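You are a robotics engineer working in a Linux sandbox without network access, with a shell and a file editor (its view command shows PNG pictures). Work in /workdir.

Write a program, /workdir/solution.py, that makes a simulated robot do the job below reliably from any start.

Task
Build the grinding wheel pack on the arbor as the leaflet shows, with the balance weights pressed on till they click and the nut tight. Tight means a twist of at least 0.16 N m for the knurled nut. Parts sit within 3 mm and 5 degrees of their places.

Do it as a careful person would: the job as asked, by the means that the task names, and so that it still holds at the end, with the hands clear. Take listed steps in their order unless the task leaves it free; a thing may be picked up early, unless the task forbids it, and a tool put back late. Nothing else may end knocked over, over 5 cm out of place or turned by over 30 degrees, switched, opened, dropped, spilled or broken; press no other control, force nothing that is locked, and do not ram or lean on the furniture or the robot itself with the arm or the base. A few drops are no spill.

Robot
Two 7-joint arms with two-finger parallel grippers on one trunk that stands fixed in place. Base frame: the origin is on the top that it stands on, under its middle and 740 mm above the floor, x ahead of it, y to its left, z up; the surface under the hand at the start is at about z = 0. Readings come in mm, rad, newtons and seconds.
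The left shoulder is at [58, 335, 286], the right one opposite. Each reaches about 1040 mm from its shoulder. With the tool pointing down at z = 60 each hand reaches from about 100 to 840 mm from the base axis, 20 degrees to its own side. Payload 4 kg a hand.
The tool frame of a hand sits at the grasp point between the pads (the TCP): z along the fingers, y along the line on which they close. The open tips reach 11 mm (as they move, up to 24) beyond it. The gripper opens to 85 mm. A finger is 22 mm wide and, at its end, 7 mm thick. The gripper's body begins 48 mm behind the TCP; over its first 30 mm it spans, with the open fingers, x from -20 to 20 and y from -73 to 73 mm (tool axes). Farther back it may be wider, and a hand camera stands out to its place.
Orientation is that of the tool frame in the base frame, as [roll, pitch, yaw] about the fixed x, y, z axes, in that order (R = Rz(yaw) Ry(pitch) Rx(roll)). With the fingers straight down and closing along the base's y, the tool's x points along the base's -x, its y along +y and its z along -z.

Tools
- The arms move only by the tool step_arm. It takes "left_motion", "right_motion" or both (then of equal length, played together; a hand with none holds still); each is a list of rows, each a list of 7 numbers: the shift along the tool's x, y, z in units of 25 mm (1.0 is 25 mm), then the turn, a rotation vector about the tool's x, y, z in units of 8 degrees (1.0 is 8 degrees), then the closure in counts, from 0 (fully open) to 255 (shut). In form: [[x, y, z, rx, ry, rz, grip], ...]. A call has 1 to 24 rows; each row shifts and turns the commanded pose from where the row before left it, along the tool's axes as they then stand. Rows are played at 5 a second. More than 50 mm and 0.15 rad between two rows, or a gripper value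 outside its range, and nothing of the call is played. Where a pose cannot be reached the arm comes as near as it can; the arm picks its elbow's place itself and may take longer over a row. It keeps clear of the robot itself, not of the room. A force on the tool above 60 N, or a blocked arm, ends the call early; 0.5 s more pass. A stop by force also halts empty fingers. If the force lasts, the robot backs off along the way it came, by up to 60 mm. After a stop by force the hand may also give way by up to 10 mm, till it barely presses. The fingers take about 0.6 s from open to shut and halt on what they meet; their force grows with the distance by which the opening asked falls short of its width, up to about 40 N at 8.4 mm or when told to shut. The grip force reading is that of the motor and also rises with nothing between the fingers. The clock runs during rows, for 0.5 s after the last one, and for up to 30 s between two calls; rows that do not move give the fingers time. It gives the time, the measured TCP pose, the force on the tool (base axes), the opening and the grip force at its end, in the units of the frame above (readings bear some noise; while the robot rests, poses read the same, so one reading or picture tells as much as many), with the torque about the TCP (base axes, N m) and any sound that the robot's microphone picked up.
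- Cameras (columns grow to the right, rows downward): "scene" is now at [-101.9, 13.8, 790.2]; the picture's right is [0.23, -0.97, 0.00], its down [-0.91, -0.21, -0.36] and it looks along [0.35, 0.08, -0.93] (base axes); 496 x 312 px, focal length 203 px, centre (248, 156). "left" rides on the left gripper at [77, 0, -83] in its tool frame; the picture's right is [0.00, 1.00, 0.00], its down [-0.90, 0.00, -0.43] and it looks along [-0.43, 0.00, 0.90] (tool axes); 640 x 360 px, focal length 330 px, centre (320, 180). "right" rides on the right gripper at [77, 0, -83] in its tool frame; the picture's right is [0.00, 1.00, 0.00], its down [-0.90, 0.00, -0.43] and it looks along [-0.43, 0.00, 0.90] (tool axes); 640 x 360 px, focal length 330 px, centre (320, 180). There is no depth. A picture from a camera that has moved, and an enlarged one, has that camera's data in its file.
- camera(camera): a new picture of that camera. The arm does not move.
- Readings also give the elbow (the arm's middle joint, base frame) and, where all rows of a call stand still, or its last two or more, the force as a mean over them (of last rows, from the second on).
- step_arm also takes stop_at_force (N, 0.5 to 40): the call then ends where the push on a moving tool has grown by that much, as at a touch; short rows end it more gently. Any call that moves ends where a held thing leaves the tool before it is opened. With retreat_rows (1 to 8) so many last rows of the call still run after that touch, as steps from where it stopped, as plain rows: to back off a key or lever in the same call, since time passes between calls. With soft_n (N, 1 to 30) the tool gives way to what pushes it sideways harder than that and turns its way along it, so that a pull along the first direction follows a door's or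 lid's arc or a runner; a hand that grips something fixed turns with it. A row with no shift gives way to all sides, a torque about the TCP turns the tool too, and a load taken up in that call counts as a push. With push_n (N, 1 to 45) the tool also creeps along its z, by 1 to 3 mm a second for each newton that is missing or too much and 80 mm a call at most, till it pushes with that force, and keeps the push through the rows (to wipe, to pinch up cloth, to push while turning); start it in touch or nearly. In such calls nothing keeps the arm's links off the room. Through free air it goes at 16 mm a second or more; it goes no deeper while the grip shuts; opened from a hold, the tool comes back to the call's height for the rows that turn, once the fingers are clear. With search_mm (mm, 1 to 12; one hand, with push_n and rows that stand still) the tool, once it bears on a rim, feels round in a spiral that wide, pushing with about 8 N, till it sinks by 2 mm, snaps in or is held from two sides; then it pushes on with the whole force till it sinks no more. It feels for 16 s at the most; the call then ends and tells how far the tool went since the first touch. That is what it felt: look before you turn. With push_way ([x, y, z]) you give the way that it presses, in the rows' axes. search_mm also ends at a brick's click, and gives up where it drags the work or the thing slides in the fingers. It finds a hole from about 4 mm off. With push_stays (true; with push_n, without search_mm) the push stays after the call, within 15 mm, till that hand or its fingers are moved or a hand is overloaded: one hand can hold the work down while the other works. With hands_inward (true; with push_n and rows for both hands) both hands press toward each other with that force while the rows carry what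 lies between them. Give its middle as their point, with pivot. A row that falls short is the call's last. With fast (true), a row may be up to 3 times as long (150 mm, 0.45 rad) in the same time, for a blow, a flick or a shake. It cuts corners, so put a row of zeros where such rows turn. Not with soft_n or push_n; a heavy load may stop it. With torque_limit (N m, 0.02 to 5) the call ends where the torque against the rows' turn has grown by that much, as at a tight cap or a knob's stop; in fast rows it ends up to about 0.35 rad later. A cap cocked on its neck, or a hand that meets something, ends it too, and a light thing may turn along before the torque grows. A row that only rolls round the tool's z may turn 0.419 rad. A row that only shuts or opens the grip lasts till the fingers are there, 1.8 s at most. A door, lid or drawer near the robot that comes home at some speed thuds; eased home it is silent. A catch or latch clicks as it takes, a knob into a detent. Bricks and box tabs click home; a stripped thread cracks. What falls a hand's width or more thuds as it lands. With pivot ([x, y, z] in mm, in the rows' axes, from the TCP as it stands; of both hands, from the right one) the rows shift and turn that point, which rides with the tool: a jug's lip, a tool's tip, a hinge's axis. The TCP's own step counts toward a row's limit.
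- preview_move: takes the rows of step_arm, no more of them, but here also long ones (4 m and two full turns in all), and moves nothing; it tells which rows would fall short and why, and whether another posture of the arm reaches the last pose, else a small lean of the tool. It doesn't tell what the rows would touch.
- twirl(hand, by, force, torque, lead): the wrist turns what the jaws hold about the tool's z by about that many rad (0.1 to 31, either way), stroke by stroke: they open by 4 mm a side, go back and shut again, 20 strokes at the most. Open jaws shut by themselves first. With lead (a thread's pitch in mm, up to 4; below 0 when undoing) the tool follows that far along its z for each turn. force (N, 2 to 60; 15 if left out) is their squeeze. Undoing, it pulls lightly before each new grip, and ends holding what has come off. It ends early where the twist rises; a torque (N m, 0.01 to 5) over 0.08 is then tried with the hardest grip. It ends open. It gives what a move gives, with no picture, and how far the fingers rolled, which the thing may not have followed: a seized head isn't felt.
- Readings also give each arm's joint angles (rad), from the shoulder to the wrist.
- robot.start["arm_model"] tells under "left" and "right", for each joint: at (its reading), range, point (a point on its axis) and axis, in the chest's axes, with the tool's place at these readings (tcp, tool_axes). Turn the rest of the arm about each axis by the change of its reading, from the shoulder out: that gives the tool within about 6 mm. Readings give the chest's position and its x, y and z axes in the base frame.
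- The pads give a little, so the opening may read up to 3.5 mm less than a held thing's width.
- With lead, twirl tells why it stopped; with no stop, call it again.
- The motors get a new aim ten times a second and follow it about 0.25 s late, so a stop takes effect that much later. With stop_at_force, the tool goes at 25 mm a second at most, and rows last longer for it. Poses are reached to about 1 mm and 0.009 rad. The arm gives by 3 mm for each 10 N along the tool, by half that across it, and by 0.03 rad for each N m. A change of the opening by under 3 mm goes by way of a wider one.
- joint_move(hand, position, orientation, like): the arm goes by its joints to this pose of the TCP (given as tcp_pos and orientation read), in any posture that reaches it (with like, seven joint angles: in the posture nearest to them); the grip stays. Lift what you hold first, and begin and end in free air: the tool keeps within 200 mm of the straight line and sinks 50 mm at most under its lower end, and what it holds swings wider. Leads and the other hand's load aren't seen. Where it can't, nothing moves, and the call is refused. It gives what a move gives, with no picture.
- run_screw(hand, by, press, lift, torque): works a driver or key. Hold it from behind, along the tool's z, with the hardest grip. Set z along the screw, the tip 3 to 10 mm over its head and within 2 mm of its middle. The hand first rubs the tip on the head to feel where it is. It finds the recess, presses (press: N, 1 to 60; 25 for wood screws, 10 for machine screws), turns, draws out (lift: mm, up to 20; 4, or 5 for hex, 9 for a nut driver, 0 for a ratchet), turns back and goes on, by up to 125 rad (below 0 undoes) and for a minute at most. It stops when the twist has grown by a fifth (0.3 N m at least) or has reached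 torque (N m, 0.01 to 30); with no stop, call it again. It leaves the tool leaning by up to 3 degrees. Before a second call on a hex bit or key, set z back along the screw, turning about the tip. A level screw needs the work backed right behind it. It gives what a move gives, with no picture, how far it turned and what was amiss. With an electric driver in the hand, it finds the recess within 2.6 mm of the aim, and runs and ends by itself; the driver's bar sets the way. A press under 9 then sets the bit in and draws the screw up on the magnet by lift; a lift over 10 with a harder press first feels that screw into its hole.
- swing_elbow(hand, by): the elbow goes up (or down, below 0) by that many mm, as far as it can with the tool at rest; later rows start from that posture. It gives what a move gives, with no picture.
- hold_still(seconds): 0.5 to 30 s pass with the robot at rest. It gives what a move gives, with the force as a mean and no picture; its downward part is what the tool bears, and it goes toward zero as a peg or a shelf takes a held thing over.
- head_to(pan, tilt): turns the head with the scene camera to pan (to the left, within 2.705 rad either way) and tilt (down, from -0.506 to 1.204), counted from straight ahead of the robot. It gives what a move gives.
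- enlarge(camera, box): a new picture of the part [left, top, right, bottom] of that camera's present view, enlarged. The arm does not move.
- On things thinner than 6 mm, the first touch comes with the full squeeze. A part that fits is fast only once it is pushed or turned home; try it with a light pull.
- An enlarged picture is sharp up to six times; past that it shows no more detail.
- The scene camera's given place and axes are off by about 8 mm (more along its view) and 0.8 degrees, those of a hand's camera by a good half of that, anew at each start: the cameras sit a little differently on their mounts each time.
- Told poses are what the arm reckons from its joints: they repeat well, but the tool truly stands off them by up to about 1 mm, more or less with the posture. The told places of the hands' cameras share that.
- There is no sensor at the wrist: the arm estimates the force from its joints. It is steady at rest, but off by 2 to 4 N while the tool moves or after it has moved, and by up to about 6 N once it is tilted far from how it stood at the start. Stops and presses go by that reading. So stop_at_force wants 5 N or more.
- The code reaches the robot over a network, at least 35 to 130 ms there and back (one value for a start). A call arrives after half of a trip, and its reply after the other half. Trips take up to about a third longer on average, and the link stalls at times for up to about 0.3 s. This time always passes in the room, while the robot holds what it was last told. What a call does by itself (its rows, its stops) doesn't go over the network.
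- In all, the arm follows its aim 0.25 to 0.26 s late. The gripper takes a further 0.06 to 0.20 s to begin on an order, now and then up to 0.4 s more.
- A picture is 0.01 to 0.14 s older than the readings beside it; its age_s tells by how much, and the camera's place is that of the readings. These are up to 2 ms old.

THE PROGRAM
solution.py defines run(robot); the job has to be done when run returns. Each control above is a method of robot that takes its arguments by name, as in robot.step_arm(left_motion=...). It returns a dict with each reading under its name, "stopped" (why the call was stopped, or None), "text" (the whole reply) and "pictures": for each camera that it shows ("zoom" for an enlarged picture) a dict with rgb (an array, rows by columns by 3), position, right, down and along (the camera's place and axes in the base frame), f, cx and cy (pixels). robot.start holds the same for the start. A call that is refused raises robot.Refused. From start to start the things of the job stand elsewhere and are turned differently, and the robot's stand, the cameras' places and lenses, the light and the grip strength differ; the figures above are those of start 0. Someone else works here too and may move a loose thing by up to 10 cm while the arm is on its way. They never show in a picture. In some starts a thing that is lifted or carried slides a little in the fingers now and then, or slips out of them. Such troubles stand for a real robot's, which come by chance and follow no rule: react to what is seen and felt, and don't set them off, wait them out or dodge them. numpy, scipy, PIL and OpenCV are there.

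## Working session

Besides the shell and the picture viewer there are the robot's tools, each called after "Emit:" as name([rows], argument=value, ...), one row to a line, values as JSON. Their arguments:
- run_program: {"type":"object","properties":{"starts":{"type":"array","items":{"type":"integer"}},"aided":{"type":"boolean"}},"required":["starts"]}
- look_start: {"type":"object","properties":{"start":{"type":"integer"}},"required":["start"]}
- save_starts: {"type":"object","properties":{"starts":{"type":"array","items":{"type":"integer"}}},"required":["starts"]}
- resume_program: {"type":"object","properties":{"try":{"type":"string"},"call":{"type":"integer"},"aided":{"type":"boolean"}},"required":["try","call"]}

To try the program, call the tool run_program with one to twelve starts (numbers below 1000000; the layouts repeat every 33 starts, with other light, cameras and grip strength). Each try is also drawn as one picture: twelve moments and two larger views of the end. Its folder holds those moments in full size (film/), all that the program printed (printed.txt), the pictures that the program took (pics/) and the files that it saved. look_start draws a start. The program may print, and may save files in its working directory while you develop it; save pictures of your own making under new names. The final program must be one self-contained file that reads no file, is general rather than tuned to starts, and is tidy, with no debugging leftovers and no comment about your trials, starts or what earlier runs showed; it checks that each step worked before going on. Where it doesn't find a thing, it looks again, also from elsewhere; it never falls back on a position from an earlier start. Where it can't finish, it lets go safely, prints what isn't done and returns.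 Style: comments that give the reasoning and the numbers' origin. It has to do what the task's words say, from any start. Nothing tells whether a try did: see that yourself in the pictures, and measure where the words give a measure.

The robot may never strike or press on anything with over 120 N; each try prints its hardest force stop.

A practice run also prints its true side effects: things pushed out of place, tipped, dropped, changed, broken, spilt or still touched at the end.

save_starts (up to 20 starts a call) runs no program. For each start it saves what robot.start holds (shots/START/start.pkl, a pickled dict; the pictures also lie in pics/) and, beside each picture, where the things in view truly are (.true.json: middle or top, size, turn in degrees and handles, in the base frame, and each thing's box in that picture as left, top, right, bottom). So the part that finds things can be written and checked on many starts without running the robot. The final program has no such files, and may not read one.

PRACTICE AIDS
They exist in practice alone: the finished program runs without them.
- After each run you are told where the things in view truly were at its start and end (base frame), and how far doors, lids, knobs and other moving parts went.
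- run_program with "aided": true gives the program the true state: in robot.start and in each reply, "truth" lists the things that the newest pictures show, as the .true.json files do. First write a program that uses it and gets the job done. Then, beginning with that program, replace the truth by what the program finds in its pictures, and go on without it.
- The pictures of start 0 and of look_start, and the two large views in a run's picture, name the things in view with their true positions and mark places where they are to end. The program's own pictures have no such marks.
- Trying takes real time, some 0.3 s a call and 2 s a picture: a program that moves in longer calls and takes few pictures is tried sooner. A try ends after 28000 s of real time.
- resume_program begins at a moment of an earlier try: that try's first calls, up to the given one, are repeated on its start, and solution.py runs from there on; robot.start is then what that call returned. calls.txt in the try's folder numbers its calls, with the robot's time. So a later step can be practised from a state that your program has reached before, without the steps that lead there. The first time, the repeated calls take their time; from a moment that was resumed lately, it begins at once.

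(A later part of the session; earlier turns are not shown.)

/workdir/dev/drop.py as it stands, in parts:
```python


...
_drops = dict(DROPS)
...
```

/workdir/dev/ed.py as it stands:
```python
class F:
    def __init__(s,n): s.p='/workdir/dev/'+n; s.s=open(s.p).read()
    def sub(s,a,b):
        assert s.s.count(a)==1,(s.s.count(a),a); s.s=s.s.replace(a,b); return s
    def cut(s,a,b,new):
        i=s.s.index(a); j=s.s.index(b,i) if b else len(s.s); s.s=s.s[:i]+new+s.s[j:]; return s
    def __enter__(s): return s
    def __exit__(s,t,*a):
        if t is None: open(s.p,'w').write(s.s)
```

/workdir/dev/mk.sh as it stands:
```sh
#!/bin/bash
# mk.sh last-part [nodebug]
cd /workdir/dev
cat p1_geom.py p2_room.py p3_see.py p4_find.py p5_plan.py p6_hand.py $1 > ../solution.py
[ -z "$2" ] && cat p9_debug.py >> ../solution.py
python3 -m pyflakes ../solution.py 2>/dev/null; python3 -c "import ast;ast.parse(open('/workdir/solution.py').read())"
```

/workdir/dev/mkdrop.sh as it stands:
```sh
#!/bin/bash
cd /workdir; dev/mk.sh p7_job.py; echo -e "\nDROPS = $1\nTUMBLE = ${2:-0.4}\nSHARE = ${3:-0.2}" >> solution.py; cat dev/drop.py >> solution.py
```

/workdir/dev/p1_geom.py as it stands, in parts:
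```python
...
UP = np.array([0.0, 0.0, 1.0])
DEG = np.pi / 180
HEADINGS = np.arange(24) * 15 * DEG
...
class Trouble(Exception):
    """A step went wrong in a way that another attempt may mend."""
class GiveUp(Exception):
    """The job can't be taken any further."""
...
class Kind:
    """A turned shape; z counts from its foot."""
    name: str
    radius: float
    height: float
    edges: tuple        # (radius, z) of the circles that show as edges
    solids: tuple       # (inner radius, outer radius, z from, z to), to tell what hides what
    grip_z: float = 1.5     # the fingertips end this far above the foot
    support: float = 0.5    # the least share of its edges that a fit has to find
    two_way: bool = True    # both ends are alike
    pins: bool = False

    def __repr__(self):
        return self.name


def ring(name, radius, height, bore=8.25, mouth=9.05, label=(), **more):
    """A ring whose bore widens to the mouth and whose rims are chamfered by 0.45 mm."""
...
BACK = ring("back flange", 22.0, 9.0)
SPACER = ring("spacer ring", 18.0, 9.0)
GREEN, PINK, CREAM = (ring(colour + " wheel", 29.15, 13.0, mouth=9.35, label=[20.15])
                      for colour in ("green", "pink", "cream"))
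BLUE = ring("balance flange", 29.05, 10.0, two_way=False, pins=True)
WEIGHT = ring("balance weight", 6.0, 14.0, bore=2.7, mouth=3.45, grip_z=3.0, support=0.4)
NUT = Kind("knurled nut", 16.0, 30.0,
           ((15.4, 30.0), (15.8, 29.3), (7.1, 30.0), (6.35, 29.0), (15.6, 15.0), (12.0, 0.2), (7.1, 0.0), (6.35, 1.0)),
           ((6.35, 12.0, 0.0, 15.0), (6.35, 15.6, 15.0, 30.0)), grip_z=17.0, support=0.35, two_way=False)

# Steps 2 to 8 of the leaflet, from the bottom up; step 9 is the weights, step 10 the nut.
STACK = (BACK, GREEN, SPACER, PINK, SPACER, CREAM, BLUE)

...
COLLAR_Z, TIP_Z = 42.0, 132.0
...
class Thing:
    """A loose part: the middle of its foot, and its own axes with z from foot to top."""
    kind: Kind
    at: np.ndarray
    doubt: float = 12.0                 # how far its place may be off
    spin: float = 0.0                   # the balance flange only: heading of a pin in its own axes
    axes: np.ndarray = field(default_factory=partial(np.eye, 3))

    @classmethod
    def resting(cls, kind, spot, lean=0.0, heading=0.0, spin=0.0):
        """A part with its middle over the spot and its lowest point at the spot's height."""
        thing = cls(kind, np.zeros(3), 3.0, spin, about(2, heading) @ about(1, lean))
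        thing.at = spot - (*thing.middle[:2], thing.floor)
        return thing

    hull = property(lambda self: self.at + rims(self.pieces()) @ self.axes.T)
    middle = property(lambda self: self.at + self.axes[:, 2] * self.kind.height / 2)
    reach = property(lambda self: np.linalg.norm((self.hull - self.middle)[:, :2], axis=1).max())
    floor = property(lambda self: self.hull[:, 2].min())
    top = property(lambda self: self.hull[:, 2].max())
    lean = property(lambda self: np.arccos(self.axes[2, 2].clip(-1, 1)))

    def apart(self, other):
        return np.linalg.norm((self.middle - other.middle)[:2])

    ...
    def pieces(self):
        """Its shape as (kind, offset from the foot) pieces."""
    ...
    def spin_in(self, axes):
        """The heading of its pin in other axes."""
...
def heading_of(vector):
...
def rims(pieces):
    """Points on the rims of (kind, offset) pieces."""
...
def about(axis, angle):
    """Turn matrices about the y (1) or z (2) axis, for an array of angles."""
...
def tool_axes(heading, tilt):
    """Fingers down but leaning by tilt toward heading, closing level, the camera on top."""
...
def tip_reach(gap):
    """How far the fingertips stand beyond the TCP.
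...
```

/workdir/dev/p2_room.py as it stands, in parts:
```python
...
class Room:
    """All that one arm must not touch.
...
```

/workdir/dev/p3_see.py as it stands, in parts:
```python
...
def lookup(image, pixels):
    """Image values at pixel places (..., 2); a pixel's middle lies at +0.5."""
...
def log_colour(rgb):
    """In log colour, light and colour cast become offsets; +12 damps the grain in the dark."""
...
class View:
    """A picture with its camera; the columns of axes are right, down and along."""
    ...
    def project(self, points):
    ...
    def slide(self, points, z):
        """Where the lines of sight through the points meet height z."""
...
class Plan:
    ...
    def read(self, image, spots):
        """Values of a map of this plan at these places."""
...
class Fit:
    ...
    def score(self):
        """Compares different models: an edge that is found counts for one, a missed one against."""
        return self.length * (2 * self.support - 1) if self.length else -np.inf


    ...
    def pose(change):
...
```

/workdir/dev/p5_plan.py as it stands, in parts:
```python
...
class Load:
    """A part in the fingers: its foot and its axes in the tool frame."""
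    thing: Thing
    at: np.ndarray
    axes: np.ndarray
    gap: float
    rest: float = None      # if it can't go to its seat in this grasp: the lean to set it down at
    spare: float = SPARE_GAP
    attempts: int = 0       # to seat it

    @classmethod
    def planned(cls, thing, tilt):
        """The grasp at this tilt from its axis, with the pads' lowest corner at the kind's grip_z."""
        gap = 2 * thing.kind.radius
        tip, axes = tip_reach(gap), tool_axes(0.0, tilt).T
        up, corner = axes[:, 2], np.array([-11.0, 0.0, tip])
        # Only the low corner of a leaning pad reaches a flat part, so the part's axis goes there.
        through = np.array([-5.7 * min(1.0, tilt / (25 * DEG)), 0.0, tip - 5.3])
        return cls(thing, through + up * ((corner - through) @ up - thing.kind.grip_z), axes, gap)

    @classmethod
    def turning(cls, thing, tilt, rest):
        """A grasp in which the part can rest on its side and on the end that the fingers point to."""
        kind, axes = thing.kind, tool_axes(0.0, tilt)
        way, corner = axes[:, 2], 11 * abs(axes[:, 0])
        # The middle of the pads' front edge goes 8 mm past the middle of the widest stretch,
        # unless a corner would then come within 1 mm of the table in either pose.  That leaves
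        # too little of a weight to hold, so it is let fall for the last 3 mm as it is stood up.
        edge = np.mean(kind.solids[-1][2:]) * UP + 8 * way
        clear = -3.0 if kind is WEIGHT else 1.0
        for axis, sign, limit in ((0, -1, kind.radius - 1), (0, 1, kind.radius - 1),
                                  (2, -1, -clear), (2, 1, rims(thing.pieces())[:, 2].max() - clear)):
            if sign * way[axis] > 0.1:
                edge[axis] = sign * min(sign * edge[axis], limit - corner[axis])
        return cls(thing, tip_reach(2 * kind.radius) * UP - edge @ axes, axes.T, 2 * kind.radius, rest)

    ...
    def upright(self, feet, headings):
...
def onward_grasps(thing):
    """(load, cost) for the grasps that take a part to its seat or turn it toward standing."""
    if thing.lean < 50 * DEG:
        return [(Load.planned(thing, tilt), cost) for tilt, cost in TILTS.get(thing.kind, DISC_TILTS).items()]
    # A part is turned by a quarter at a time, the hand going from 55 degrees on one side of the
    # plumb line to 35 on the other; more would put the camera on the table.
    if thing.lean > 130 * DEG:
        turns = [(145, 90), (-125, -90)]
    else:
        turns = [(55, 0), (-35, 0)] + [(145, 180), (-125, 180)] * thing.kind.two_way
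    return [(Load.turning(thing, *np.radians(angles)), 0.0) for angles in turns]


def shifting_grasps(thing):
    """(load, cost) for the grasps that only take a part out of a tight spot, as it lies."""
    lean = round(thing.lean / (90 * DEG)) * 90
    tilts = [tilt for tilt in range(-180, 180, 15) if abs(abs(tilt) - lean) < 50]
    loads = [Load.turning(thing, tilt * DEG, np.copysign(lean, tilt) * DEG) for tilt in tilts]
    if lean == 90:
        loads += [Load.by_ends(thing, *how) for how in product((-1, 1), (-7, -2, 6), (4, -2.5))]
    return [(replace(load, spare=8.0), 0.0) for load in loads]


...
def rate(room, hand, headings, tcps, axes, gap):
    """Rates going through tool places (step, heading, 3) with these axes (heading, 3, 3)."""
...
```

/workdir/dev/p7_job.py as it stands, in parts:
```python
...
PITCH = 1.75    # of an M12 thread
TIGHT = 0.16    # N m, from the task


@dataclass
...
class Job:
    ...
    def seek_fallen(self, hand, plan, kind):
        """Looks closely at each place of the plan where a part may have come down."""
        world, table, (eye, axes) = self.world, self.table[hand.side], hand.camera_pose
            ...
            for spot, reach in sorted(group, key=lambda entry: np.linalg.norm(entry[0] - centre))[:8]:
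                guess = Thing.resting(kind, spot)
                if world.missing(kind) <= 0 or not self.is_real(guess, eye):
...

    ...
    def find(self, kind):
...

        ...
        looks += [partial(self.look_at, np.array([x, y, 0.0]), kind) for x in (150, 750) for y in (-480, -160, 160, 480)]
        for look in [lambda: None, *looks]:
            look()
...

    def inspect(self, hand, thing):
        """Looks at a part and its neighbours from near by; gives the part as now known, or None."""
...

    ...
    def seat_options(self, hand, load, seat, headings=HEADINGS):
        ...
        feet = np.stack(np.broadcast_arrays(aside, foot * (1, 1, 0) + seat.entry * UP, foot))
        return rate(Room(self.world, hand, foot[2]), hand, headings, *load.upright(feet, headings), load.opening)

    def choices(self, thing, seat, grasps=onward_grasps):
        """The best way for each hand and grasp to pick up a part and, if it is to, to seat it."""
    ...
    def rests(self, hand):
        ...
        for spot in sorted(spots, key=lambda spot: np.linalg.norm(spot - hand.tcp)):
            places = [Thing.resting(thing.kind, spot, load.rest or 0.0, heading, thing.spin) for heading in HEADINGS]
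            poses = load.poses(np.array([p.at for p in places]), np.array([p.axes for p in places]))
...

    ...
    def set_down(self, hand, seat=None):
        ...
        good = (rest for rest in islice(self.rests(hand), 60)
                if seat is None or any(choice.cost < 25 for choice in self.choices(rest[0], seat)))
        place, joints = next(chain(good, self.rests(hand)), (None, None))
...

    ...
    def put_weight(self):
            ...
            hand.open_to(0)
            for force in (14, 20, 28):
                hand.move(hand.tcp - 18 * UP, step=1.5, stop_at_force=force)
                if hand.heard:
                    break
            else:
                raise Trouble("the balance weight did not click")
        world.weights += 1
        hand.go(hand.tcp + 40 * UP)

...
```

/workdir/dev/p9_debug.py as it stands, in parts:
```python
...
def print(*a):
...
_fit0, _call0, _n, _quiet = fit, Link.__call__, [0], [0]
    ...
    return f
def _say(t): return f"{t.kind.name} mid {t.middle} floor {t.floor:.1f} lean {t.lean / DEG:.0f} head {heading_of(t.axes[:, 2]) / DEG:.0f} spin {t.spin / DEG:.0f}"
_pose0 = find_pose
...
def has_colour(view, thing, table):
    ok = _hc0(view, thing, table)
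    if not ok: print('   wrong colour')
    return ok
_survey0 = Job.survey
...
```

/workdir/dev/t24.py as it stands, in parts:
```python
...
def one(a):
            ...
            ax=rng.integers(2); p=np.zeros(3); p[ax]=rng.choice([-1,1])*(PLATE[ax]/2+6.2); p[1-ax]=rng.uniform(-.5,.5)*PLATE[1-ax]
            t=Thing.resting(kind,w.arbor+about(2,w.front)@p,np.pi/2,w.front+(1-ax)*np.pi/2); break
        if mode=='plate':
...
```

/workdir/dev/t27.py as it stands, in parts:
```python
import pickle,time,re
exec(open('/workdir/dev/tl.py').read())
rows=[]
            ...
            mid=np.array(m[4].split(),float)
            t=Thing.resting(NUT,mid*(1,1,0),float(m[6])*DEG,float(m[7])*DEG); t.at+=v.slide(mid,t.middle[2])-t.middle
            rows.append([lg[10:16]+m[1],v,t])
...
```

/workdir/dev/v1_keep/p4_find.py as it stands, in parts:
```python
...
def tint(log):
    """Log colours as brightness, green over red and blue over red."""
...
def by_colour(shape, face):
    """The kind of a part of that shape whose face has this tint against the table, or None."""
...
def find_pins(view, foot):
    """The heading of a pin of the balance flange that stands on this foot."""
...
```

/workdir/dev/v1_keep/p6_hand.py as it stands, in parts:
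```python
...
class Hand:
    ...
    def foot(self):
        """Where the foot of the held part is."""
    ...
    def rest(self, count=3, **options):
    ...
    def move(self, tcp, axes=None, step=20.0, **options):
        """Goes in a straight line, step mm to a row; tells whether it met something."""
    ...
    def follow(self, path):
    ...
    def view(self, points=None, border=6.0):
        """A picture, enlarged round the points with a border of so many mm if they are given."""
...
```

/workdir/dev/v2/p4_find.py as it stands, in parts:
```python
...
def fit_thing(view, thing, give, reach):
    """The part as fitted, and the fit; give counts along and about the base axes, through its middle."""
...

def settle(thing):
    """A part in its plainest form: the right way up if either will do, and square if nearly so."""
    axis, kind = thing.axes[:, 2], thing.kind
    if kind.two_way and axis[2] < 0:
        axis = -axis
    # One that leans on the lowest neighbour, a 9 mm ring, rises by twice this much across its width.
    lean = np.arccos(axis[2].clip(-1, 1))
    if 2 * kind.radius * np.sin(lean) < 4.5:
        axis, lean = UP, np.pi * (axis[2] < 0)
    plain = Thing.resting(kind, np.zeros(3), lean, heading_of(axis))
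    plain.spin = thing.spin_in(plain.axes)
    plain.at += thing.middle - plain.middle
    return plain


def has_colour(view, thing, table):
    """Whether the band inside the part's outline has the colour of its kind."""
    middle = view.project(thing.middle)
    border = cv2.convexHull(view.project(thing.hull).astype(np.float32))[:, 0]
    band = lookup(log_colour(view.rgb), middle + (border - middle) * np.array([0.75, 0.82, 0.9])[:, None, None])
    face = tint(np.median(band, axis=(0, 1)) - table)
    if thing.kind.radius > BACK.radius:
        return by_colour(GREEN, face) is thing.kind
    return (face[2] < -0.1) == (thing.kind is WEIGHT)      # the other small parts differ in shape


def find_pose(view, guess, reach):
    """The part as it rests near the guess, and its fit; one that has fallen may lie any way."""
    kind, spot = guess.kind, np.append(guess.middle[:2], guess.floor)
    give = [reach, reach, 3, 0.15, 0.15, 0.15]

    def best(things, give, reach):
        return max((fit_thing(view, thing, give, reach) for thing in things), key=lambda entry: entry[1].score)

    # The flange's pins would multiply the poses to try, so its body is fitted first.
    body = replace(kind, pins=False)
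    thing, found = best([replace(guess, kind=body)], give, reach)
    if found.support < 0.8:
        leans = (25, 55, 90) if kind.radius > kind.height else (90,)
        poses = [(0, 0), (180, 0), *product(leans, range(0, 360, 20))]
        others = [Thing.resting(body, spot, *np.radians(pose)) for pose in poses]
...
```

View /workdir/pics/m.png

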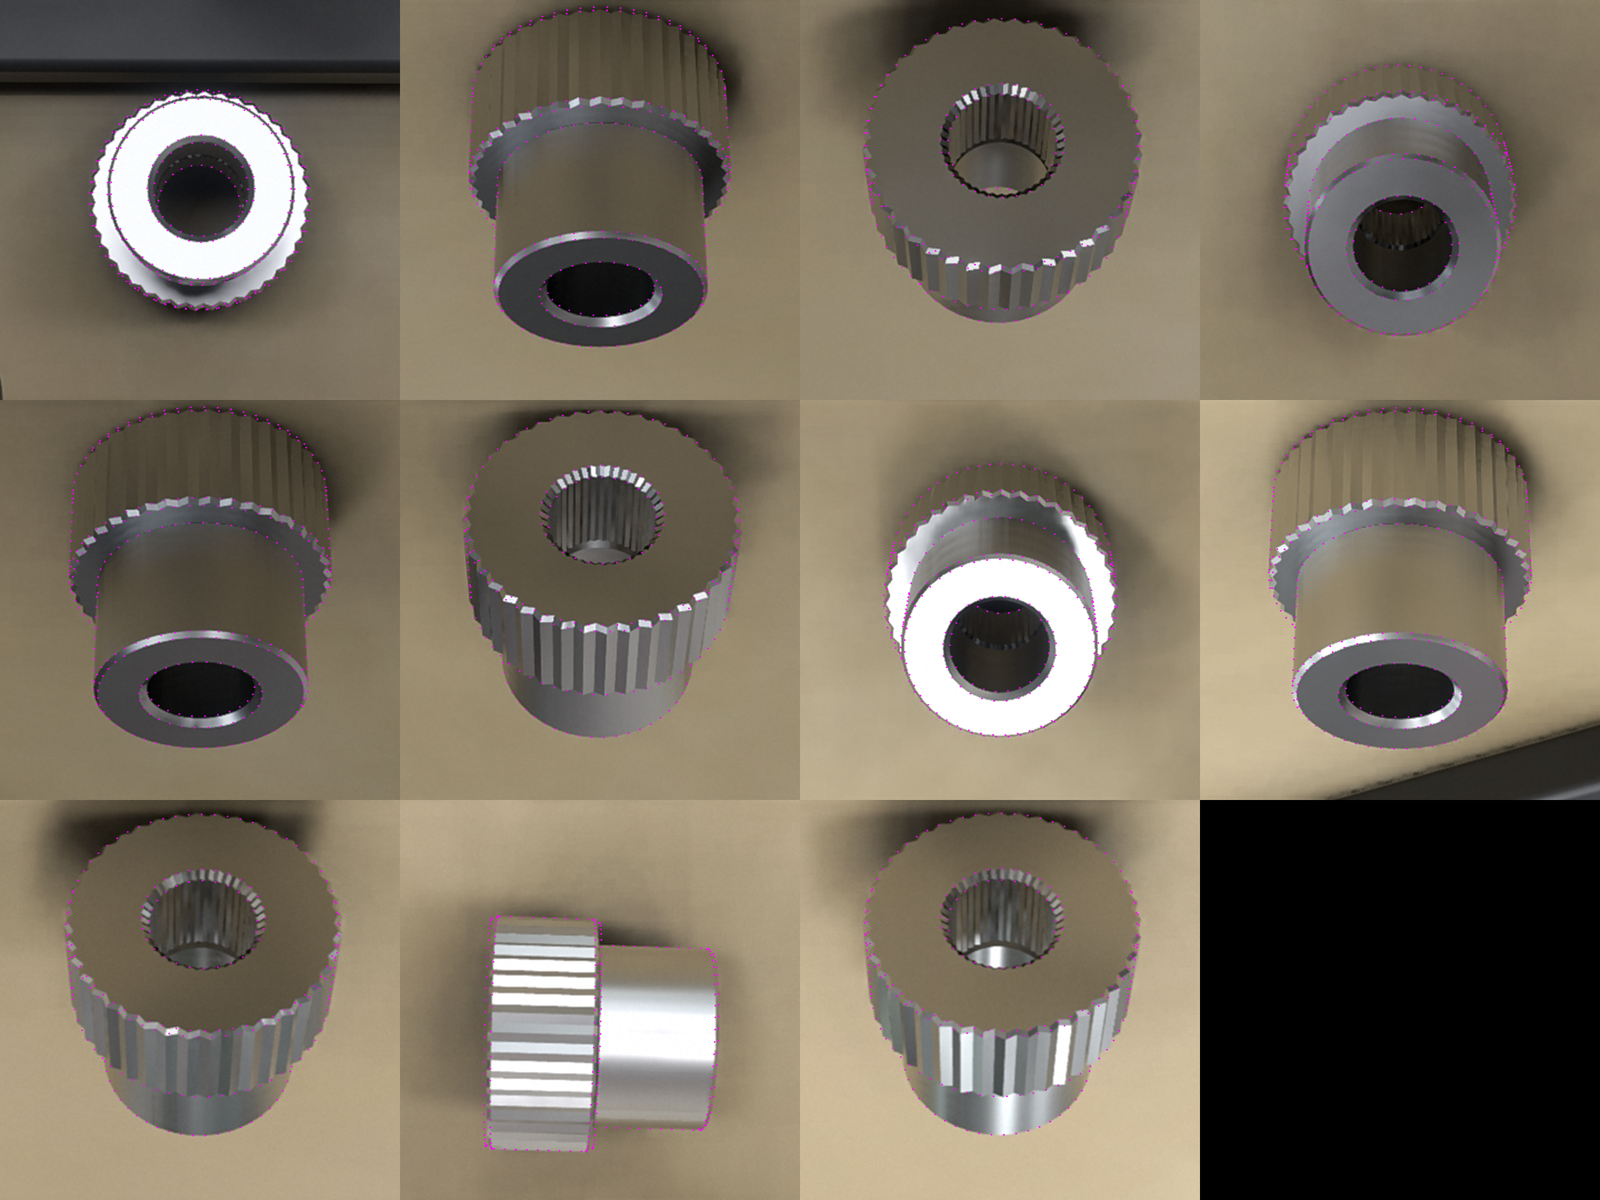

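```bash
cd /workdir && cat > /tmp/e.py <<'E'
exec(open('/workdir/dev/ed.py').read())
with F('p1_geom.py') as f:
    f.sub('''    support: float = 0.5    # the least share of its edges that a fit has to find
    two_way: bool = True    # both ends are alike''','''    support: float = 0.35   # the least share of its edges that a fit has to find
    two_way: bool = True    # both ends look alike''')
    f.sub('''GREEN, PINK, CREAM = (ring(colour + " wheel", 29.15, 13.0, mouth=9.35, label=[20.15])
                      for colour in ("green", "pink", "cream"))
''','''GREEN = ring("green wheel", 29.15, 13.0, mouth=9.35, label=[20.15])
PINK = replace(GREEN, name="pink wheel")
CREAM = replace(GREEN, name="cream wheel", support=0.25)    # bright light washes out its label and chamfers
''')
    f.cut('NUT = Kind(','\n# Steps 2 to 8','''NUT = Kind("knurled nut", 16.0, 30.0,
           ((15.5, 30.0), (15.85, 29.25), (7.15, 30.0), (6.3, 29.0), (15.85, 16.3), (15.4, 15.6),
            (12.45, 15.6), (12.45, 0.5), (11.95, 0.0), (7.15, 0.0), (6.3, 1.0)),
           ((6.3, 12.45, 0.0, 15.6), (6.3, 15.85, 15.6, 30.0)), grip_z=17.0, support=0.4, two_way=False)
''')
    f.cut('''    axes: np.ndarray = field(default_factory=partial(np.eye, 3))''','    hull = property','''    axes: np.ndarray = field(default_factory=partial(np.eye, 3))
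    marked: bool = False                # its ends look alike, but which is which is known and matters

    either_way = property(lambda self: self.kind.two_way and not self.marked)
''')
    f.sub('''    def apart(self, other):''','''    def laid(self, spot, lean=0.0, heading=0.0):
        """The part with its middle over the spot and its lowest point at the spot's height."""
        thing = replace(self, at=np.zeros(3), axes=about(2, heading) @ about(1, lean))
        thing.at = spot - (*thing.middle[:2], thing.floor)
        return thing

    def flipped(self):
        return replace(self, at=2 * self.middle - self.at, axes=self.axes @ about(1, np.pi))

    def apart(self, other):''')
with F('p3_see.py') as f:
    f.sub('''        """Compares different models: an edge that is found counts for one, a missed one against."""
        return self.length * (2 * self.support - 1) if self.length else -np.inf''','''        """Compares different models; the fewer edges one has, the more easily it fits by chance."""
        return self.support * self.length ** 0.25''')
with F('p4_find.py') as f:
    f.cut('def settle(thing):',None,'''def settle(thing):
    """A part in its plainest form: the right way up if either will do, and square if nearly so."""
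    if thing.either_way and thing.axes[2, 2] < 0:
        thing = thing.flipped()
    lean, heading = thing.lean, heading_of(thing.axes[:, 2])
    # One that leans on the lowest neighbour, a 9 mm ring, rises by twice this much across its width.
    if 2 * thing.kind.radius * np.sin(lean) < 4.5:
        lean, heading = np.pi * (lean > np.pi / 2), 0.0
    plain = thing.laid(np.zeros(3), lean, heading)
    plain.spin = thing.spin_in(plain.axes)
    plain.at += thing.middle - plain.middle
    return plain


def has_colour(view, thing, table):
    """Whether the part has the colour of its kind; the steel parts differ in shape alone."""
    middle = view.project(thing.middle)
    border = cv2.convexHull(view.project(thing.hull).astype(np.float32))[:, 0]
    rings = middle + (border - middle) * np.linspace(0.35, 0.95, 9)[:, None, None]
    colours = tint(lookup(log_colour(view.rgb), rings) - table)
    if thing.kind is WEIGHT:    # a glare bleaches its face, but not its chamfers and its side
        return np.mean(colours[..., 2] < -0.25) > 0.15
    # An enlarged picture has its own exposure, so brightness gets the benefit of the doubt.
    face = np.median(colours[5:], axis=(0, 1)) + (0.5, 0, 0)
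    return thing.kind.radius <= BACK.radius or by_colour(GREEN, face) is thing.kind


def find_pose(view, guess, reach):
    """The part as it rests near the guess, and its fit; one that has fallen may lie any way."""
    kind, spot = guess.kind, np.append(guess.middle[:2], guess.floor)
    give = [reach, reach, 3, 0.15, 0.15, 0.15]

    def best(things, give, reach):
        return max((fit_thing(view, thing, give, reach) for thing in things), key=lambda entry: entry[1].score)

    # The flange's pins would multiply the poses to try, so its body is fitted first.
    body = replace(guess, kind=replace(kind, pins=False))
    thing, found = best([body], give, reach)
    if found.support < 0.75:
        leans = (25, 55, 90) if kind.radius > kind.height else (90,)
        poses = [(0, 0), (180, 0), *product(leans, range(0, 360, 20))]
        thing, found = best([body, *(body.laid(spot, *np.radians(pose)) for pose in poses)], give, reach)
    thing.kind = kind
    if kind.two_way:
        tries = [thing if thing.axes[:, 2] @ guess.axes[:, 2] > 0 else thing.flipped()]
    else:
        tries = [replace(end, spin=find_pins(view, end)) if kind.pins else end for end in (thing, thing.flipped())]
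    # A long search treats the shape as flat, so a short one from its result has to follow.
    thing, found = best(tries, [2, 2, 3, 0.05, 0.05, 0.1], 1.0)
    # Its distance comes from its size alone, which is good to some 0.15 mm on the radius.
    # Within that, it is taken to rest on the table or on what the guess rested on.
    thing = settle(thing)
    shift = min((view.slide(thing.middle, thing.middle[2] - thing.floor + z) - thing.middle for z in (0.0, spot[2])),
                key=np.linalg.norm)
    if np.linalg.norm(shift) < 4 + 0.15 * np.linalg.norm(thing.middle - view.eye) / kind.radius:
        thing.at += shift
    return thing, found
''')
with F('p5_plan.py') as f:
    f.cut('    def turning(cls','    @classmethod\n    def by_ends','''    def turning(cls, thing, tilt, lean, rest):
        """A grasp that takes the part up at one lean and lays it down at another, both in quarter turns."""
        kind, axes, hull = thing.kind, tool_axes(0.0, tilt), rims(thing.pieces())
        # The middle of the pads' front edge goes 8 mm past the middle of the widest stretch,
        # unless a corner would then come within 1 mm of the table in either pose.  That leaves
        # too little of a weight to hold, so a weight is let fall for the last 3 mm.
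        edge = np.mean(kind.solids[-1][2:]) * UP + 8 * axes[:, 2]
        for angle, clear in ((lean, 1.0), (rest, -3.0 if kind is WEIGHT else 1.0)):
            down = -UP @ about(1, angle)
            edge -= down * max(0.0, edge @ down + 11 * abs(axes[:, 0] @ down) + clear - (hull @ down).max())
        return cls(thing, tip_reach(2 * kind.radius) * UP - edge @ axes, axes.T, 2 * kind.radius, rest)

''')
    f.sub('''        turns = [(145, 90), (-125, -90)]
    else:
        turns = [(55, 0), (-35, 0)] + [(145, 180), (-125, 180)] * thing.kind.two_way
''','''        turns = [(145, 180, 90), (-125, 180, -90)]
    else:
        turns = [(55, 90, 0), (-35, -90, 0)] + [(145, 90, 180), (-125, -90, 180)] * thing.either_way
''')
    f.sub('''    loads = [Load.turning(thing, tilt * DEG, np.copysign(lean, tilt) * DEG) for tilt in tilts]
''','''    loads = [Load.turning(thing, *np.radians([tilt, *np.copysign([lean, lean], tilt)])) for tilt in tilts]
''')
with F('p7_job.py') as f:
    f.sub('guess = Thing.resting(kind, spot)','guess = Thing(kind, spot)')
    f.sub('''[Thing.resting(thing.kind, spot, load.rest or 0.0, heading, thing.spin) for heading in HEADINGS]''','''[thing.laid(spot, load.rest or 0.0, heading) for heading in HEADINGS]''')
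    f.sub('''self.choices(rest[0], seat)''','''self.choices(settle(rest[0]), seat)''')
    f.sub('''        return rate(Room(self.world, hand, foot[2]), hand, headings, *load.upright(feet, headings), load.opening)''',
          '''        return rate(Room(self.world, hand, foot[2], but=load.thing), hand, headings,
                    *load.upright(feet, headings), load.opening)''')
    f.cut('''        for look in [lambda: None, *looks]:''','    def inspect','''        # A sighting that was dismissed may have been real after all, so the first looks are repeated.
        for look in [lambda: None, *looks, self.ghosts.clear, *looks[:5]]:
            look()
            things = [thing for thing in self.world.loose if thing.kind is kind]
            if things:      # one that is on the pack, or half turned over, comes first
                return [thing for thing in things if thing.marked or thing.floor > COLLAR_Z - 5] or things
        raise GiveUp(f"no {kind.name} is to be seen")

''')
    f.sub('''            for force in (14, 20, 28):
                hand.move(hand.tcp - 18 * UP, step=1.5, stop_at_force=force)
                if hand.heard:
                    break
            else:
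                raise Trouble("the balance weight did not click")
''','''            for force in (14, 20):
                hand.move(hand.tcp - 18 * UP, step=1.5, stop_at_force=force)
                if hand.heard:
                    break
            else:
                # Its ends look alike, but the catch takes only one: it has to be turned over.
                world.loose.append(Thing(WEIGHT, foot, 2.0, marked=True).flipped())
                raise Trouble("the balance weight did not click")
''')
with F('p9_debug.py') as f:
    f.sub('''    if not ok: print('   wrong colour')''','''    if not ok: print('   wrong colour')
    _pk.dump((table, thing.at, thing.axes, ok), open(f"col{_n[0]:03d}.pkl", "wb"))''')
    f.sub("return f\"{t.kind.name} mid","return f\"{t.kind.name}{'*' * t.marked} mid")
for n in ('t24.py','t27.py'):
    s=open('/workdir/dev/'+n).read().replace('Thing.resting(kind,','Thing(kind,np.zeros(3)).laid(').replace('Thing.resting(NUT,','Thing(NUT,np.zeros(3)).laid('); open('/workdir/dev/'+n,'w').write(s)
E
python3 /tmp/e.py && dev/mk.sh p7_job.py; export OMP_NUM_THREADS=1 OPENBLAS_NUM_THREADS=1; python3 dev/t26.py 'runs/027_start2[34]' nut | sed -E 's/ +/ /g' | cut -c12- | awk 'NR<=60'; python3 dev/t22.py; python3 dev/t24.py weight 3; python3 dev/t24.py edge 2
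```

```text
/fit105 ed nut old 0.88 new 0.87 len 121 mid [523.78 89.09 15. ] floor 0.0 lean 0 reach 34 0.2s
/fit106 ed nut old 0.76 new 0.75 len 120 mid [523.73 89.05 15. ] floor -0.0 lean 0 reach 4 0.1s
/fit109 ed nut old 0.93 new 0.90 len 129 mid [582.68 45.54 15. ] floor -0.0 lean 180 reach 34 1.6s
/fit110 ed nut old 0.82 new 0.86 len 128 mid [582.66 45.51 15. ] floor -0.0 lean 180 reach 4 0.1s
/fit113 ed nut old 0.80 new 0.93 len 143 mid [647.45 92.35 15. ] floor -0.0 lean 180 reach 34 0.2s
/fit114 ed nut old 0.60 new 0.85 len 142 mid [647.42 92.34 15. ] floor 0.0 lean 180 reach 4 0.1s
/fit117 ed nut old 0.90 new 0.96 len 129 mid [450.34 10.99 15.41] floor 0.0 lean 78 reach 34 0.2s
/fit118 ed nut old 0.65 new 0.70 len 131 mid [450.29 10.97 15.41] floor 0.0 lean 78 reach 4 1.1s
/fit121 ed nut old 0.84 new 0.85 len 122 mid [454.78 14.61 15. ] floor 0.0 lean 0 reach 34 0.2s
/fit122 ed nut old 0.69 new 0.70 len 123 mid [454.77 14.37 15. ] floor 0.0 lean 0 reach 4 1.1s
/fit125 ed nut old 0.82 new 0.88 len 159 mid [422.4 1.23 15. ] floor -0.0 lean 180 reach 34 1.6s
/fit126 ed nut old 0.80 new 0.80 len 158 mid [422.39 1.19 15. ] floor 0.0 lean 180 reach 4 0.1s
/fit127 ed nut old 0.82 new 0.92 len 143 mid [422.9 0.91 15. ] floor -0.0 lean 180 reach 34 0.2s
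/fit128 ed nut old 0.60 new 0.87 len 143 mid [422.9 0.91 15. ] floor -0.0 lean 180 reach 4 0.1s
/fit131 ed nut old 0.82 new 0.94 len 143 mid [417.07 -63.5 16.11] floor 0.0 lean 91 reach 34 0.2s
/fit132 ed nut old 0.63 new 0.74 len 143 mid [417.04 -63.53 16.12] floor 0.0 lean 91 reach 4 1.0s
/fit135 ed nut old 0.85 new 0.89 len 119 mid [416.31 -62.61 15. ] floor 0.0 lean 0 reach 34 0.2s
/fit136 ed nut old 0.65 new 0.69 len 120 mid [416.47 -62.69 15. ] floor -0.0 lean 0 reach 4 1.1s
/fit169 ed nut old 0.82 new 0.86 len 121 mid [470.54 -39.26 15. ] floor 0.0 lean 0 reach 34 0.2s
/fit170 ed nut old 0.77 new 0.78 len 121 mid [470.43 -39.27 15. ] floor 0.0 lean 0 reach 4 0.1s
/fit173 ed nut old 0.88 new 0.88 len 123 mid [473.02 -42.69 15. ] floor 0.0 lean 0 reach 34 0.2s
/fit174 ed nut old 0.70 new 0.73 len 122 mid [472.99 -42.65 15. ] floor -0.0 lean 0 reach 4 1.0s
/fit177 ed nut old 0.87 new 0.88 len 158 mid [462.79 13. 15. ] floor -0.0 lean 180 reach 34 1.5s
/fit178 ed nut old 0.74 new 0.84 len 159 mid [462.81 13.06 15. ] floor 0.0 lean 180 reach 4 0.1s
/fit179 ed nut old 0.83 new 0.93 len 142 mid [463.62 12.96 15. ] floor -0.0 lean 180 reach 34 0.2s
/fit180 ed nut old 0.59 new 0.84 len 142 mid [463.76 12.89 15. ] floor -0.0 lean 180 reach 4 0.1s
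/fit183 ed nut old 0.83 new 0.92 len 142 mid [431.49 65.26 15.93] floor -0.0 lean 90 reach 34 0.2s
/fit184 ed nut old 0.57 new 0.72 len 142 mid [431.49 65.2 15.96] floor -0.0 lean 90 reach 4 1.0s
/fit185 ed nut old 0.57 new 0.72 len 79 mid [432.78 65.51 15.84] floor -0.0 lean 89 reach 34 1.5s
/fit186 ed nut old 0.45 new 0.80 len 79 mid [432.73 65.64 15.84] floor 0.0 lean 89 reach 4 1.0s
/fit188 ed nut old 0.69 new 0.78 len 76 mid [432.47 65.6 15.85] floor 0.0 lean 90 reach 34 1.6s
/fit189 ed nut old 0.49 new 0.77 len 77 mid [432.52 65.64 15.85] floor -0.0 lean 90 reach 4 1.1s
/fit192 ed nut old 0.80 new 0.92 len 142 mid [406.13 -19.75 15.97] floor 0.0 lean 90 reach 34 0.2s
/fit193 ed nut old 0.61 new 0.75 len 142 mid [406.08 -19.74 15.97] floor -0.0 lean 90 reach 4 1.1s
/fit196 ed nut old 0.78 new 0.81 len 124 mid [409.43 -19.91 15. ] floor 0.0 lean 0 reach 34 0.2s
/fit197 ed nut old 0.61 new 0.65 len 124 mid [409.29 -20.14 15. ] floor 0.0 lean 0 reach 4 1.1s
back flange 23 sup [0.93 0.95 0.99] off [0.06 0.31] time [0.09 0.11]
green wheel 23 sup [0.94 0.95 0.97] off [0.09 0.46] time [0.1  0.13]
spacer ring 42 sup [0.69 0.83 0.94] off [0.04 0.46] time [0.09 2.61]
pink wheel 22 sup [0.82 0.85 0.91] off [0.06 0.21] time [0.11 0.12]
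cream wheel 23 sup [0.44 0.7  0.75] off [0.09 0.29] time [0.12 3.26]
balance flange 24 sup [0.91 0.93 0.96] off [0.05 0.16] time [0.23 0.27]
balance weight 60 sup [0.72 0.86 0.94] off [0.14 0.78] time [0.06 0.77]
knurled nut 21 sup [0.71 0.74 0.84] off [0.25 0.62] time [0.15 1.35]
weight Counter({'onward_grasps': 39, 'shifting_grasps': 11, 'unseen': 6, 'none': 1}) time [0.06 0.59]
edge Counter({'shifting_grasps': 28, 'none': 6, 'unseen': 4}) time [0.28 0.59]
```

```bash
cd /workdir && cat > /tmp/e.py <<'E'
exec(open('/workdir/dev/ed.py').read())
with F('p7_job.py') as f:
    f.sub('''            look()
            things = [thing''','''            look()
            if self.link.state["time_s"] > PATIENCE:
                raise GiveUp(f"the search for the {kind.name} takes too long")
            things = [thing''')
    f.sub('''TIGHT = 0.16    # N m, from the task
''','''TIGHT = 0.16    # N m, from the task
PATIENCE = 2400.0   # s; four times what the job takes when nothing goes wrong
''')
E
python3 /tmp/e.py; cat > dev/t28.py <<'E'
import pickle,re,collections
exec(open('/workdir/dev/tl.py').read())
KINDS={k.name:k for k in (*STACK,WEIGHT,NUT)}
res=collections.defaultdict(list)
for lg in sorted(glob.glob('runs/02[67]*/log.txt')):
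    table=None;n=0
    for l in open(lg):
        m=re.match(r'\s+pose(\d+) sup ([\d.]+) n (\d+) (.*?) mid \[(.*?)\] floor ([-\d.]+) lean (\d+) head ([-\d]+)',l)
        if not m: continue
        n+=1
        if n>200: break
        d=pickle.load(open(lg[:-7]+f'fit{m[1]}.pkl','rb')); v=View(d['rgb'].astype(np.float32),d['eye'],d['axes'],d['f'],d['centre'])
        if table is None: table=np.median(log_colour(v.rgb),(0,1))
        k=KINDS[m[4]]; mid=np.array(m[5].split(),float); t=Thing(k,np.zeros(3)).laid(mid,float(m[7])*DEG,float(m[8])*DEG); t.at+=mid-t.middle
        if k in (NUT,SPACER,BACK) or float(m[2])<.3: continue
        middle = v.project(t.middle); border = cv2.convexHull(v.project(t.hull).astype(np.float32))[:, 0]
        c = tint(lookup(log_colour(v.rgb), middle + (border - middle) * np.linspace(0.35, 0.95, 9)[:, None, None]) - table)
        res[k.name,float(m[2])>.7 or k is not WEIGHT].append((has_colour(v,t,table),np.mean(c[...,2]<-.25),*np.median(c[5:],axis=(0,1)),lg[5:-8]+'/'+m[1]))
for k,r in res.items():
    a=np.array([x[:5] for x in r],float); print(k,len(r),'ok',a[:,0].sum(),'min',a[:,1:].min(0),'max',a[:,1:].max(0))
print([(x[5],round(x[1],2)) for x in res['balance weight',False] if x[0]])
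print([(x[5],round(x[1],2)) for x in res['balance weight',True] if x[1]<.5])
E
python3 dev/t28.py
```

```text
('green wheel', True) 11 ok 11.0 min [ 0.   -0.56  0.38  0.36] max [ 0.   -0.09  0.41  0.4 ]
('pink wheel', True) 11 ok 11.0 min [ 0.   -0.07 -0.35 -0.07] max [ 0.    0.29 -0.19  0.07]
('cream wheel', True) 80 ok 40.0 min [ 0.   -1.6  -0.32 -0.06] max [0.04 0.58 0.1  0.36]
('balance flange', True) 9 ok 9.0 min [ 0.   -0.39  0.24  0.71] max [ 0.   -0.04  0.38  0.97]
('balance weight', True) 72 ok 71.0 min [ 0.   -1.08 -0.2  -0.99] max [1.   0.64 0.27 0.75]
('balance weight', False) 44 ok 8.0 min [ 0.   -0.99 -0.16 -0.88] max [0.93 0.06 0.44 1.  ]
[('026_start19/066', np.float64(0.62)), ('026_start19/067', np.float64(0.68)), ('026_start19/068', np.float64(0.87)), ('026_start19/070', np.float64(0.62)), ('026_start19/078', np.float64(0.49)), ('026_start9/077', np.float64(0.68)), ('027_start24/139', np.float64(0.93)), ('027_start24/140', np.float64(0.83))]
[('026_start14/067', np.float64(0.48)), ('026_start19/072', np.float64(0.48)), ('026_start19/076', np.float64(0.48)), ('026_start9/068', np.float64(0.0)), ('027_start24/068', np.float64(0.47)), ('027_start24/109', np.float64(0.45)), ('027_start24/161', np.float64(0.47)), ('027_start24/162', np.float64(0.49))]
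```

```bash
cd /workdir && cat >> dev/drop.py <<'E'
_insp0 = Job.inspect
def _insp(self, hand, thing):
    t = _insp0(self, hand, thing)
    if t and t.kind is WEIGHT and _drops.get('flip', 0) > 0 and t.lean == 0:
        _drops['flip'] -= 1
        t.marked = True; f = t.flipped(); t.at, t.axes = f.at, f.axes
        print('! flipping a weight on purpose')
    return t
Job.inspect = _insp
_pw0 = Job.put_weight
_later = _drops.pop('later', 0)
def _pw(self):
    _pw0(self)
    if self.world.weights == 1: _drops['balance weight'] = _later
Job.put_weight = _pw
E
dev/mkdrop.sh "{'flip':1,'later':2}" 0.5 1.0
```

```text
(no output)
```

Emit:
run_program(starts=[21,22,26,27])

```text
start 21: the program ran to its end; ended at 592 s after 445 calls; force stops 0; side effects: none; picture: runs/029_start21/film.png
truly, at the start (base frame, mm): back flange middle [475.0, 169.0, 5.0], turned 35.0 degrees; abrasive wheel middle [329.0, 35.0, 7.0], turned 101.0 degrees; spacer ring middle [750.0, -108.0, 5.0], turned 121.0 degrees; abrasive wheel middle [713.0, 82.0, 7.0], turned 135.0 degrees; spacer ring middle [615.0, 116.0, 5.0], turned 89.0 degrees; abrasive wheel middle [711.0, 197.0, 7.0], turned 9.0 degrees; balance flange middle [344.0, -69.0, 9.0], turned -5.0 degrees; balance weight middle [477.0, -51.0, 7.0], turned -11.0 degrees; balance weight middle [423.0, 91.0, 7.0], turned -135.0 degrees; knurled nut middle [873.0, 137.0, 15.0], turned 45.0 degrees; leaflet middle [494.0, -283.0, 133.0], turned 171.0 degrees
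truly, at the end (base frame, mm): abrasive wheel middle [520.0, 20.0, 58.0], turned -5.0 degrees; abrasive wheel middle [520.0, 20.0, 80.0], turned 118.0 degrees; abrasive wheel middle [520.0, 20.0, 102.0], turned -9.0 degrees; balance flange middle [520.0, 20.0, 117.0], turned 58.0 degrees; balance weight middle [500.0, 9.0, 125.0], turned 83.0 degrees; balance weight middle [532.0, -175.0, 6.0], turned -50.0 degrees; balance weight middle [521.0, 43.0, 125.0], turned -96.0 degrees; knurled nut middle [873.0, 137.0, 15.0], turned 45.0 degrees
! flipping a weight on purpose
Trouble: the balance weight did not click.
Trouble: step_arm was refused: row 1 steps farther than a row can; nothing moved.
! dropped balance weight at [504. -77. 104.] share 0.41
Trouble: the balance weight slipped out of the fingers.
Giving up: no hand can get at the balance weight.
Not done: press on a balance weight; put on the knurled nut; tighten the knurled nut.

start 22: the program ran to its end; ended at 156 s after 133 calls; force stops 0; side effects: none; picture: runs/029_start22/film.png
truly, at the start (base frame, mm): back flange middle [248.0, 335.0, 5.0], turned 76.0 degrees; abrasive wheel middle [355.0, -409.0, 7.0], turned 86.0 degrees; spacer ring middle [104.0, 36.0, 5.0], turned 39.0 degrees; abrasive wheel middle [153.0, 200.0, 7.0], turned 68.0 degrees; spacer ring middle [329.0, -320.0, 5.0], turned 47.0 degrees; abrasive wheel middle [383.0, -65.0, 7.0], turned 82.0 degrees; balance flange middle [204.0, -203.0, 9.0], turned -88.0 degrees; balance weight middle [393.0, -190.0, 7.0], turned 146.0 degrees; knurled nut middle [186.0, 18.0, 15.0], turned 83.0 degrees; leaflet middle [589.0, -124.0, 133.0], turned -94.0 degrees
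truly, at the end (base frame, mm): abrasive wheel middle [280.0, -80.0, 58.0], turned 116.0 degrees; abrasive wheel middle [280.0, -80.0, 80.0], turned 83.0 degrees; spacer ring middle [329.0, -320.0, 5.0], turned 47.0 degrees; abrasive wheel middle [383.0, -65.0, 7.0], turned 82.0 degrees; balance flange middle [204.0, -203.0, 9.0], turned -88.0 degrees; balance weight middle [393.0, -190.0, 7.0], turned 146.0 degrees; balance weight middle [311.0, 28.0, 7.0], turned -40.0 degrees; balance weight middle [184.0, -352.0, 7.0], turned -42.0 degrees; knurled nut middle [186.0, 18.0, 15.0], turned 83.0 degrees
Giving up: no hand can get at the spacer ring.
Not done: put on the spacer ring; put on the cream wheel; put on the balance flange; press on a balance weight

start 26: the program ran to its end; ended at 461 s after 355 calls; force stops 0; side effects: none; picture: runs/029_start26/film.png
truly, at the start (base frame, mm): back flange middle [644.0, -77.0, 5.0], turned -173.0 degrees; abrasive wheel middle [341.0, 78.0, 7.0], turned 51.0 degrees; spacer ring middle [484.0, -122.0, 5.0], turned -85.0 degrees; abrasive wheel middle [130.0, -181.0, 7.0], turned -48.0 degrees; spacer ring middle [568.0, -124.0, 5.0], turned -119.0 degrees; abrasive wheel middle [257.0, -95.0, 7.0], turned -75.0 degrees; balance flange middle [641.0, 101.0, 9.0], turned 58.0 degrees; balance weight middle [527.0, 67.0, 7.0], turned -4.0 degrees; balance weight middle [353.0, -12.0, 7.0], turned 145.0 degrees; balance weight middle [725.0, -48.0, 7.0], turned -164.0 degrees; knurled nut middle [411.0, -140.0, 15.0], turned -123.0 degrees; leaflet middle [503.0, 275.0, 133.0], turned -4.0 degrees
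truly, at the end (base frame, mm): abrasive wheel middle [480.0, -20.0, 58.0], turned 7.0 degrees; abrasive wheel middle [480.0, -20.0, 80.0], turned 177.0 degrees; abrasive wheel middle [480.0, -20.0, 102.0], turned -116.0 degrees; balance flange middle [480.0, -19.0, 117.0], turned 122.0 degrees; balance weight middle [527.0, 67.0, 7.0], turned -4.0 degrees; balance weight middle [436.0, 117.0, 6.0], turned 27.0 degrees; balance weight middle [460.0, -9.0, 125.0], turned -159.0 degrees; knurled nut middle [411.0, -140.0, 15.0], turned -123.0 degrees
! flipping a weight on purpose
Trouble: the balance weight did not click.
! dropped balance weight at [464.  15. 172.] share 0.71
Trouble: the balance weight slipped out of the fingers.
Giving up: no hand can get at the balance weight.
Not done: press on a balance weight; press on a balance weight; put on the knurled nut; tighten the knurled nu

start 27: the program ran to its end; ended at 923 s after 568 calls; force stops 0; side effects: none; picture: runs/029_start27/film.png
truly, at the start (base frame, mm): back flange middle [735.0, -84.0, 5.0], turned -68.0 degrees; abrasive wheel middle [460.0, -161.0, 7.0], turned -180.0 degrees; spacer ring middle [376.0, -64.0, 5.0], turned 49.0 degrees; abrasive wheel middle [413.0, 103.0, 7.0], turned -70.0 degrees; spacer ring middle [660.0, 125.0, 5.0], turned -169.0 degrees; abrasive wheel middle [199.0, 5.0, 7.0], turned -34.0 degrees; balance flange middle [692.0, -205.0, 9.0], turned 166.0 degrees; balance weight middle [618.0, -17.0, 7.0], turned 155.0 degrees; balance weight middle [317.0, 33.0, 7.0], turned -163.0 degrees; balance weight middle [259.0, -66.0, 7.0], turned -177.0 degrees; knurled nut middle [273.0, 86.0, 15.0], turned -124.0 degrees; leaflet middle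 [435.0, 290.0, 133.0], turned -1.0 degrees
truly, at the end (base frame, mm): abrasive wheel middle [480.0, -20.0, 58.0], turned 180.0 degrees; abrasive wheel middle [480.0, -20.0, 80.0], turned -113.0 degrees; abrasive wheel middle [480.0, -20.0, 102.0], turned 12.0 degrees; balance flange middle [480.0, -20.0, 117.0], turned 120.0 degrees; balance weight middle [500.0, -9.0, 125.0], turned -100.0 degrees; balance weight middle [460.0, -9.0, 125.0], turned -166.0 degrees; balance weight middle [480.0, -43.0, 125.0], turned -142.0 degrees; knurled nut middle [480.0, -20.0, 134.0], turned -135.0 degrees
! flipping a weight on purpose
Trouble: the balance weight is not between the fingers.
Trouble: the balance weight does not sit in the fingers as it should.
! dropped balance weight at [346.  30. 107.] share 0.25
Trouble: the balance weight slipped out of the fingers.
! dropped balance weight at [334. -68.  94.] share 0.05
Trouble: the balance weight slipped out of the fingers.
Trouble: the balance weight did not click.
Done: the pack is built and its nut is tight.
```

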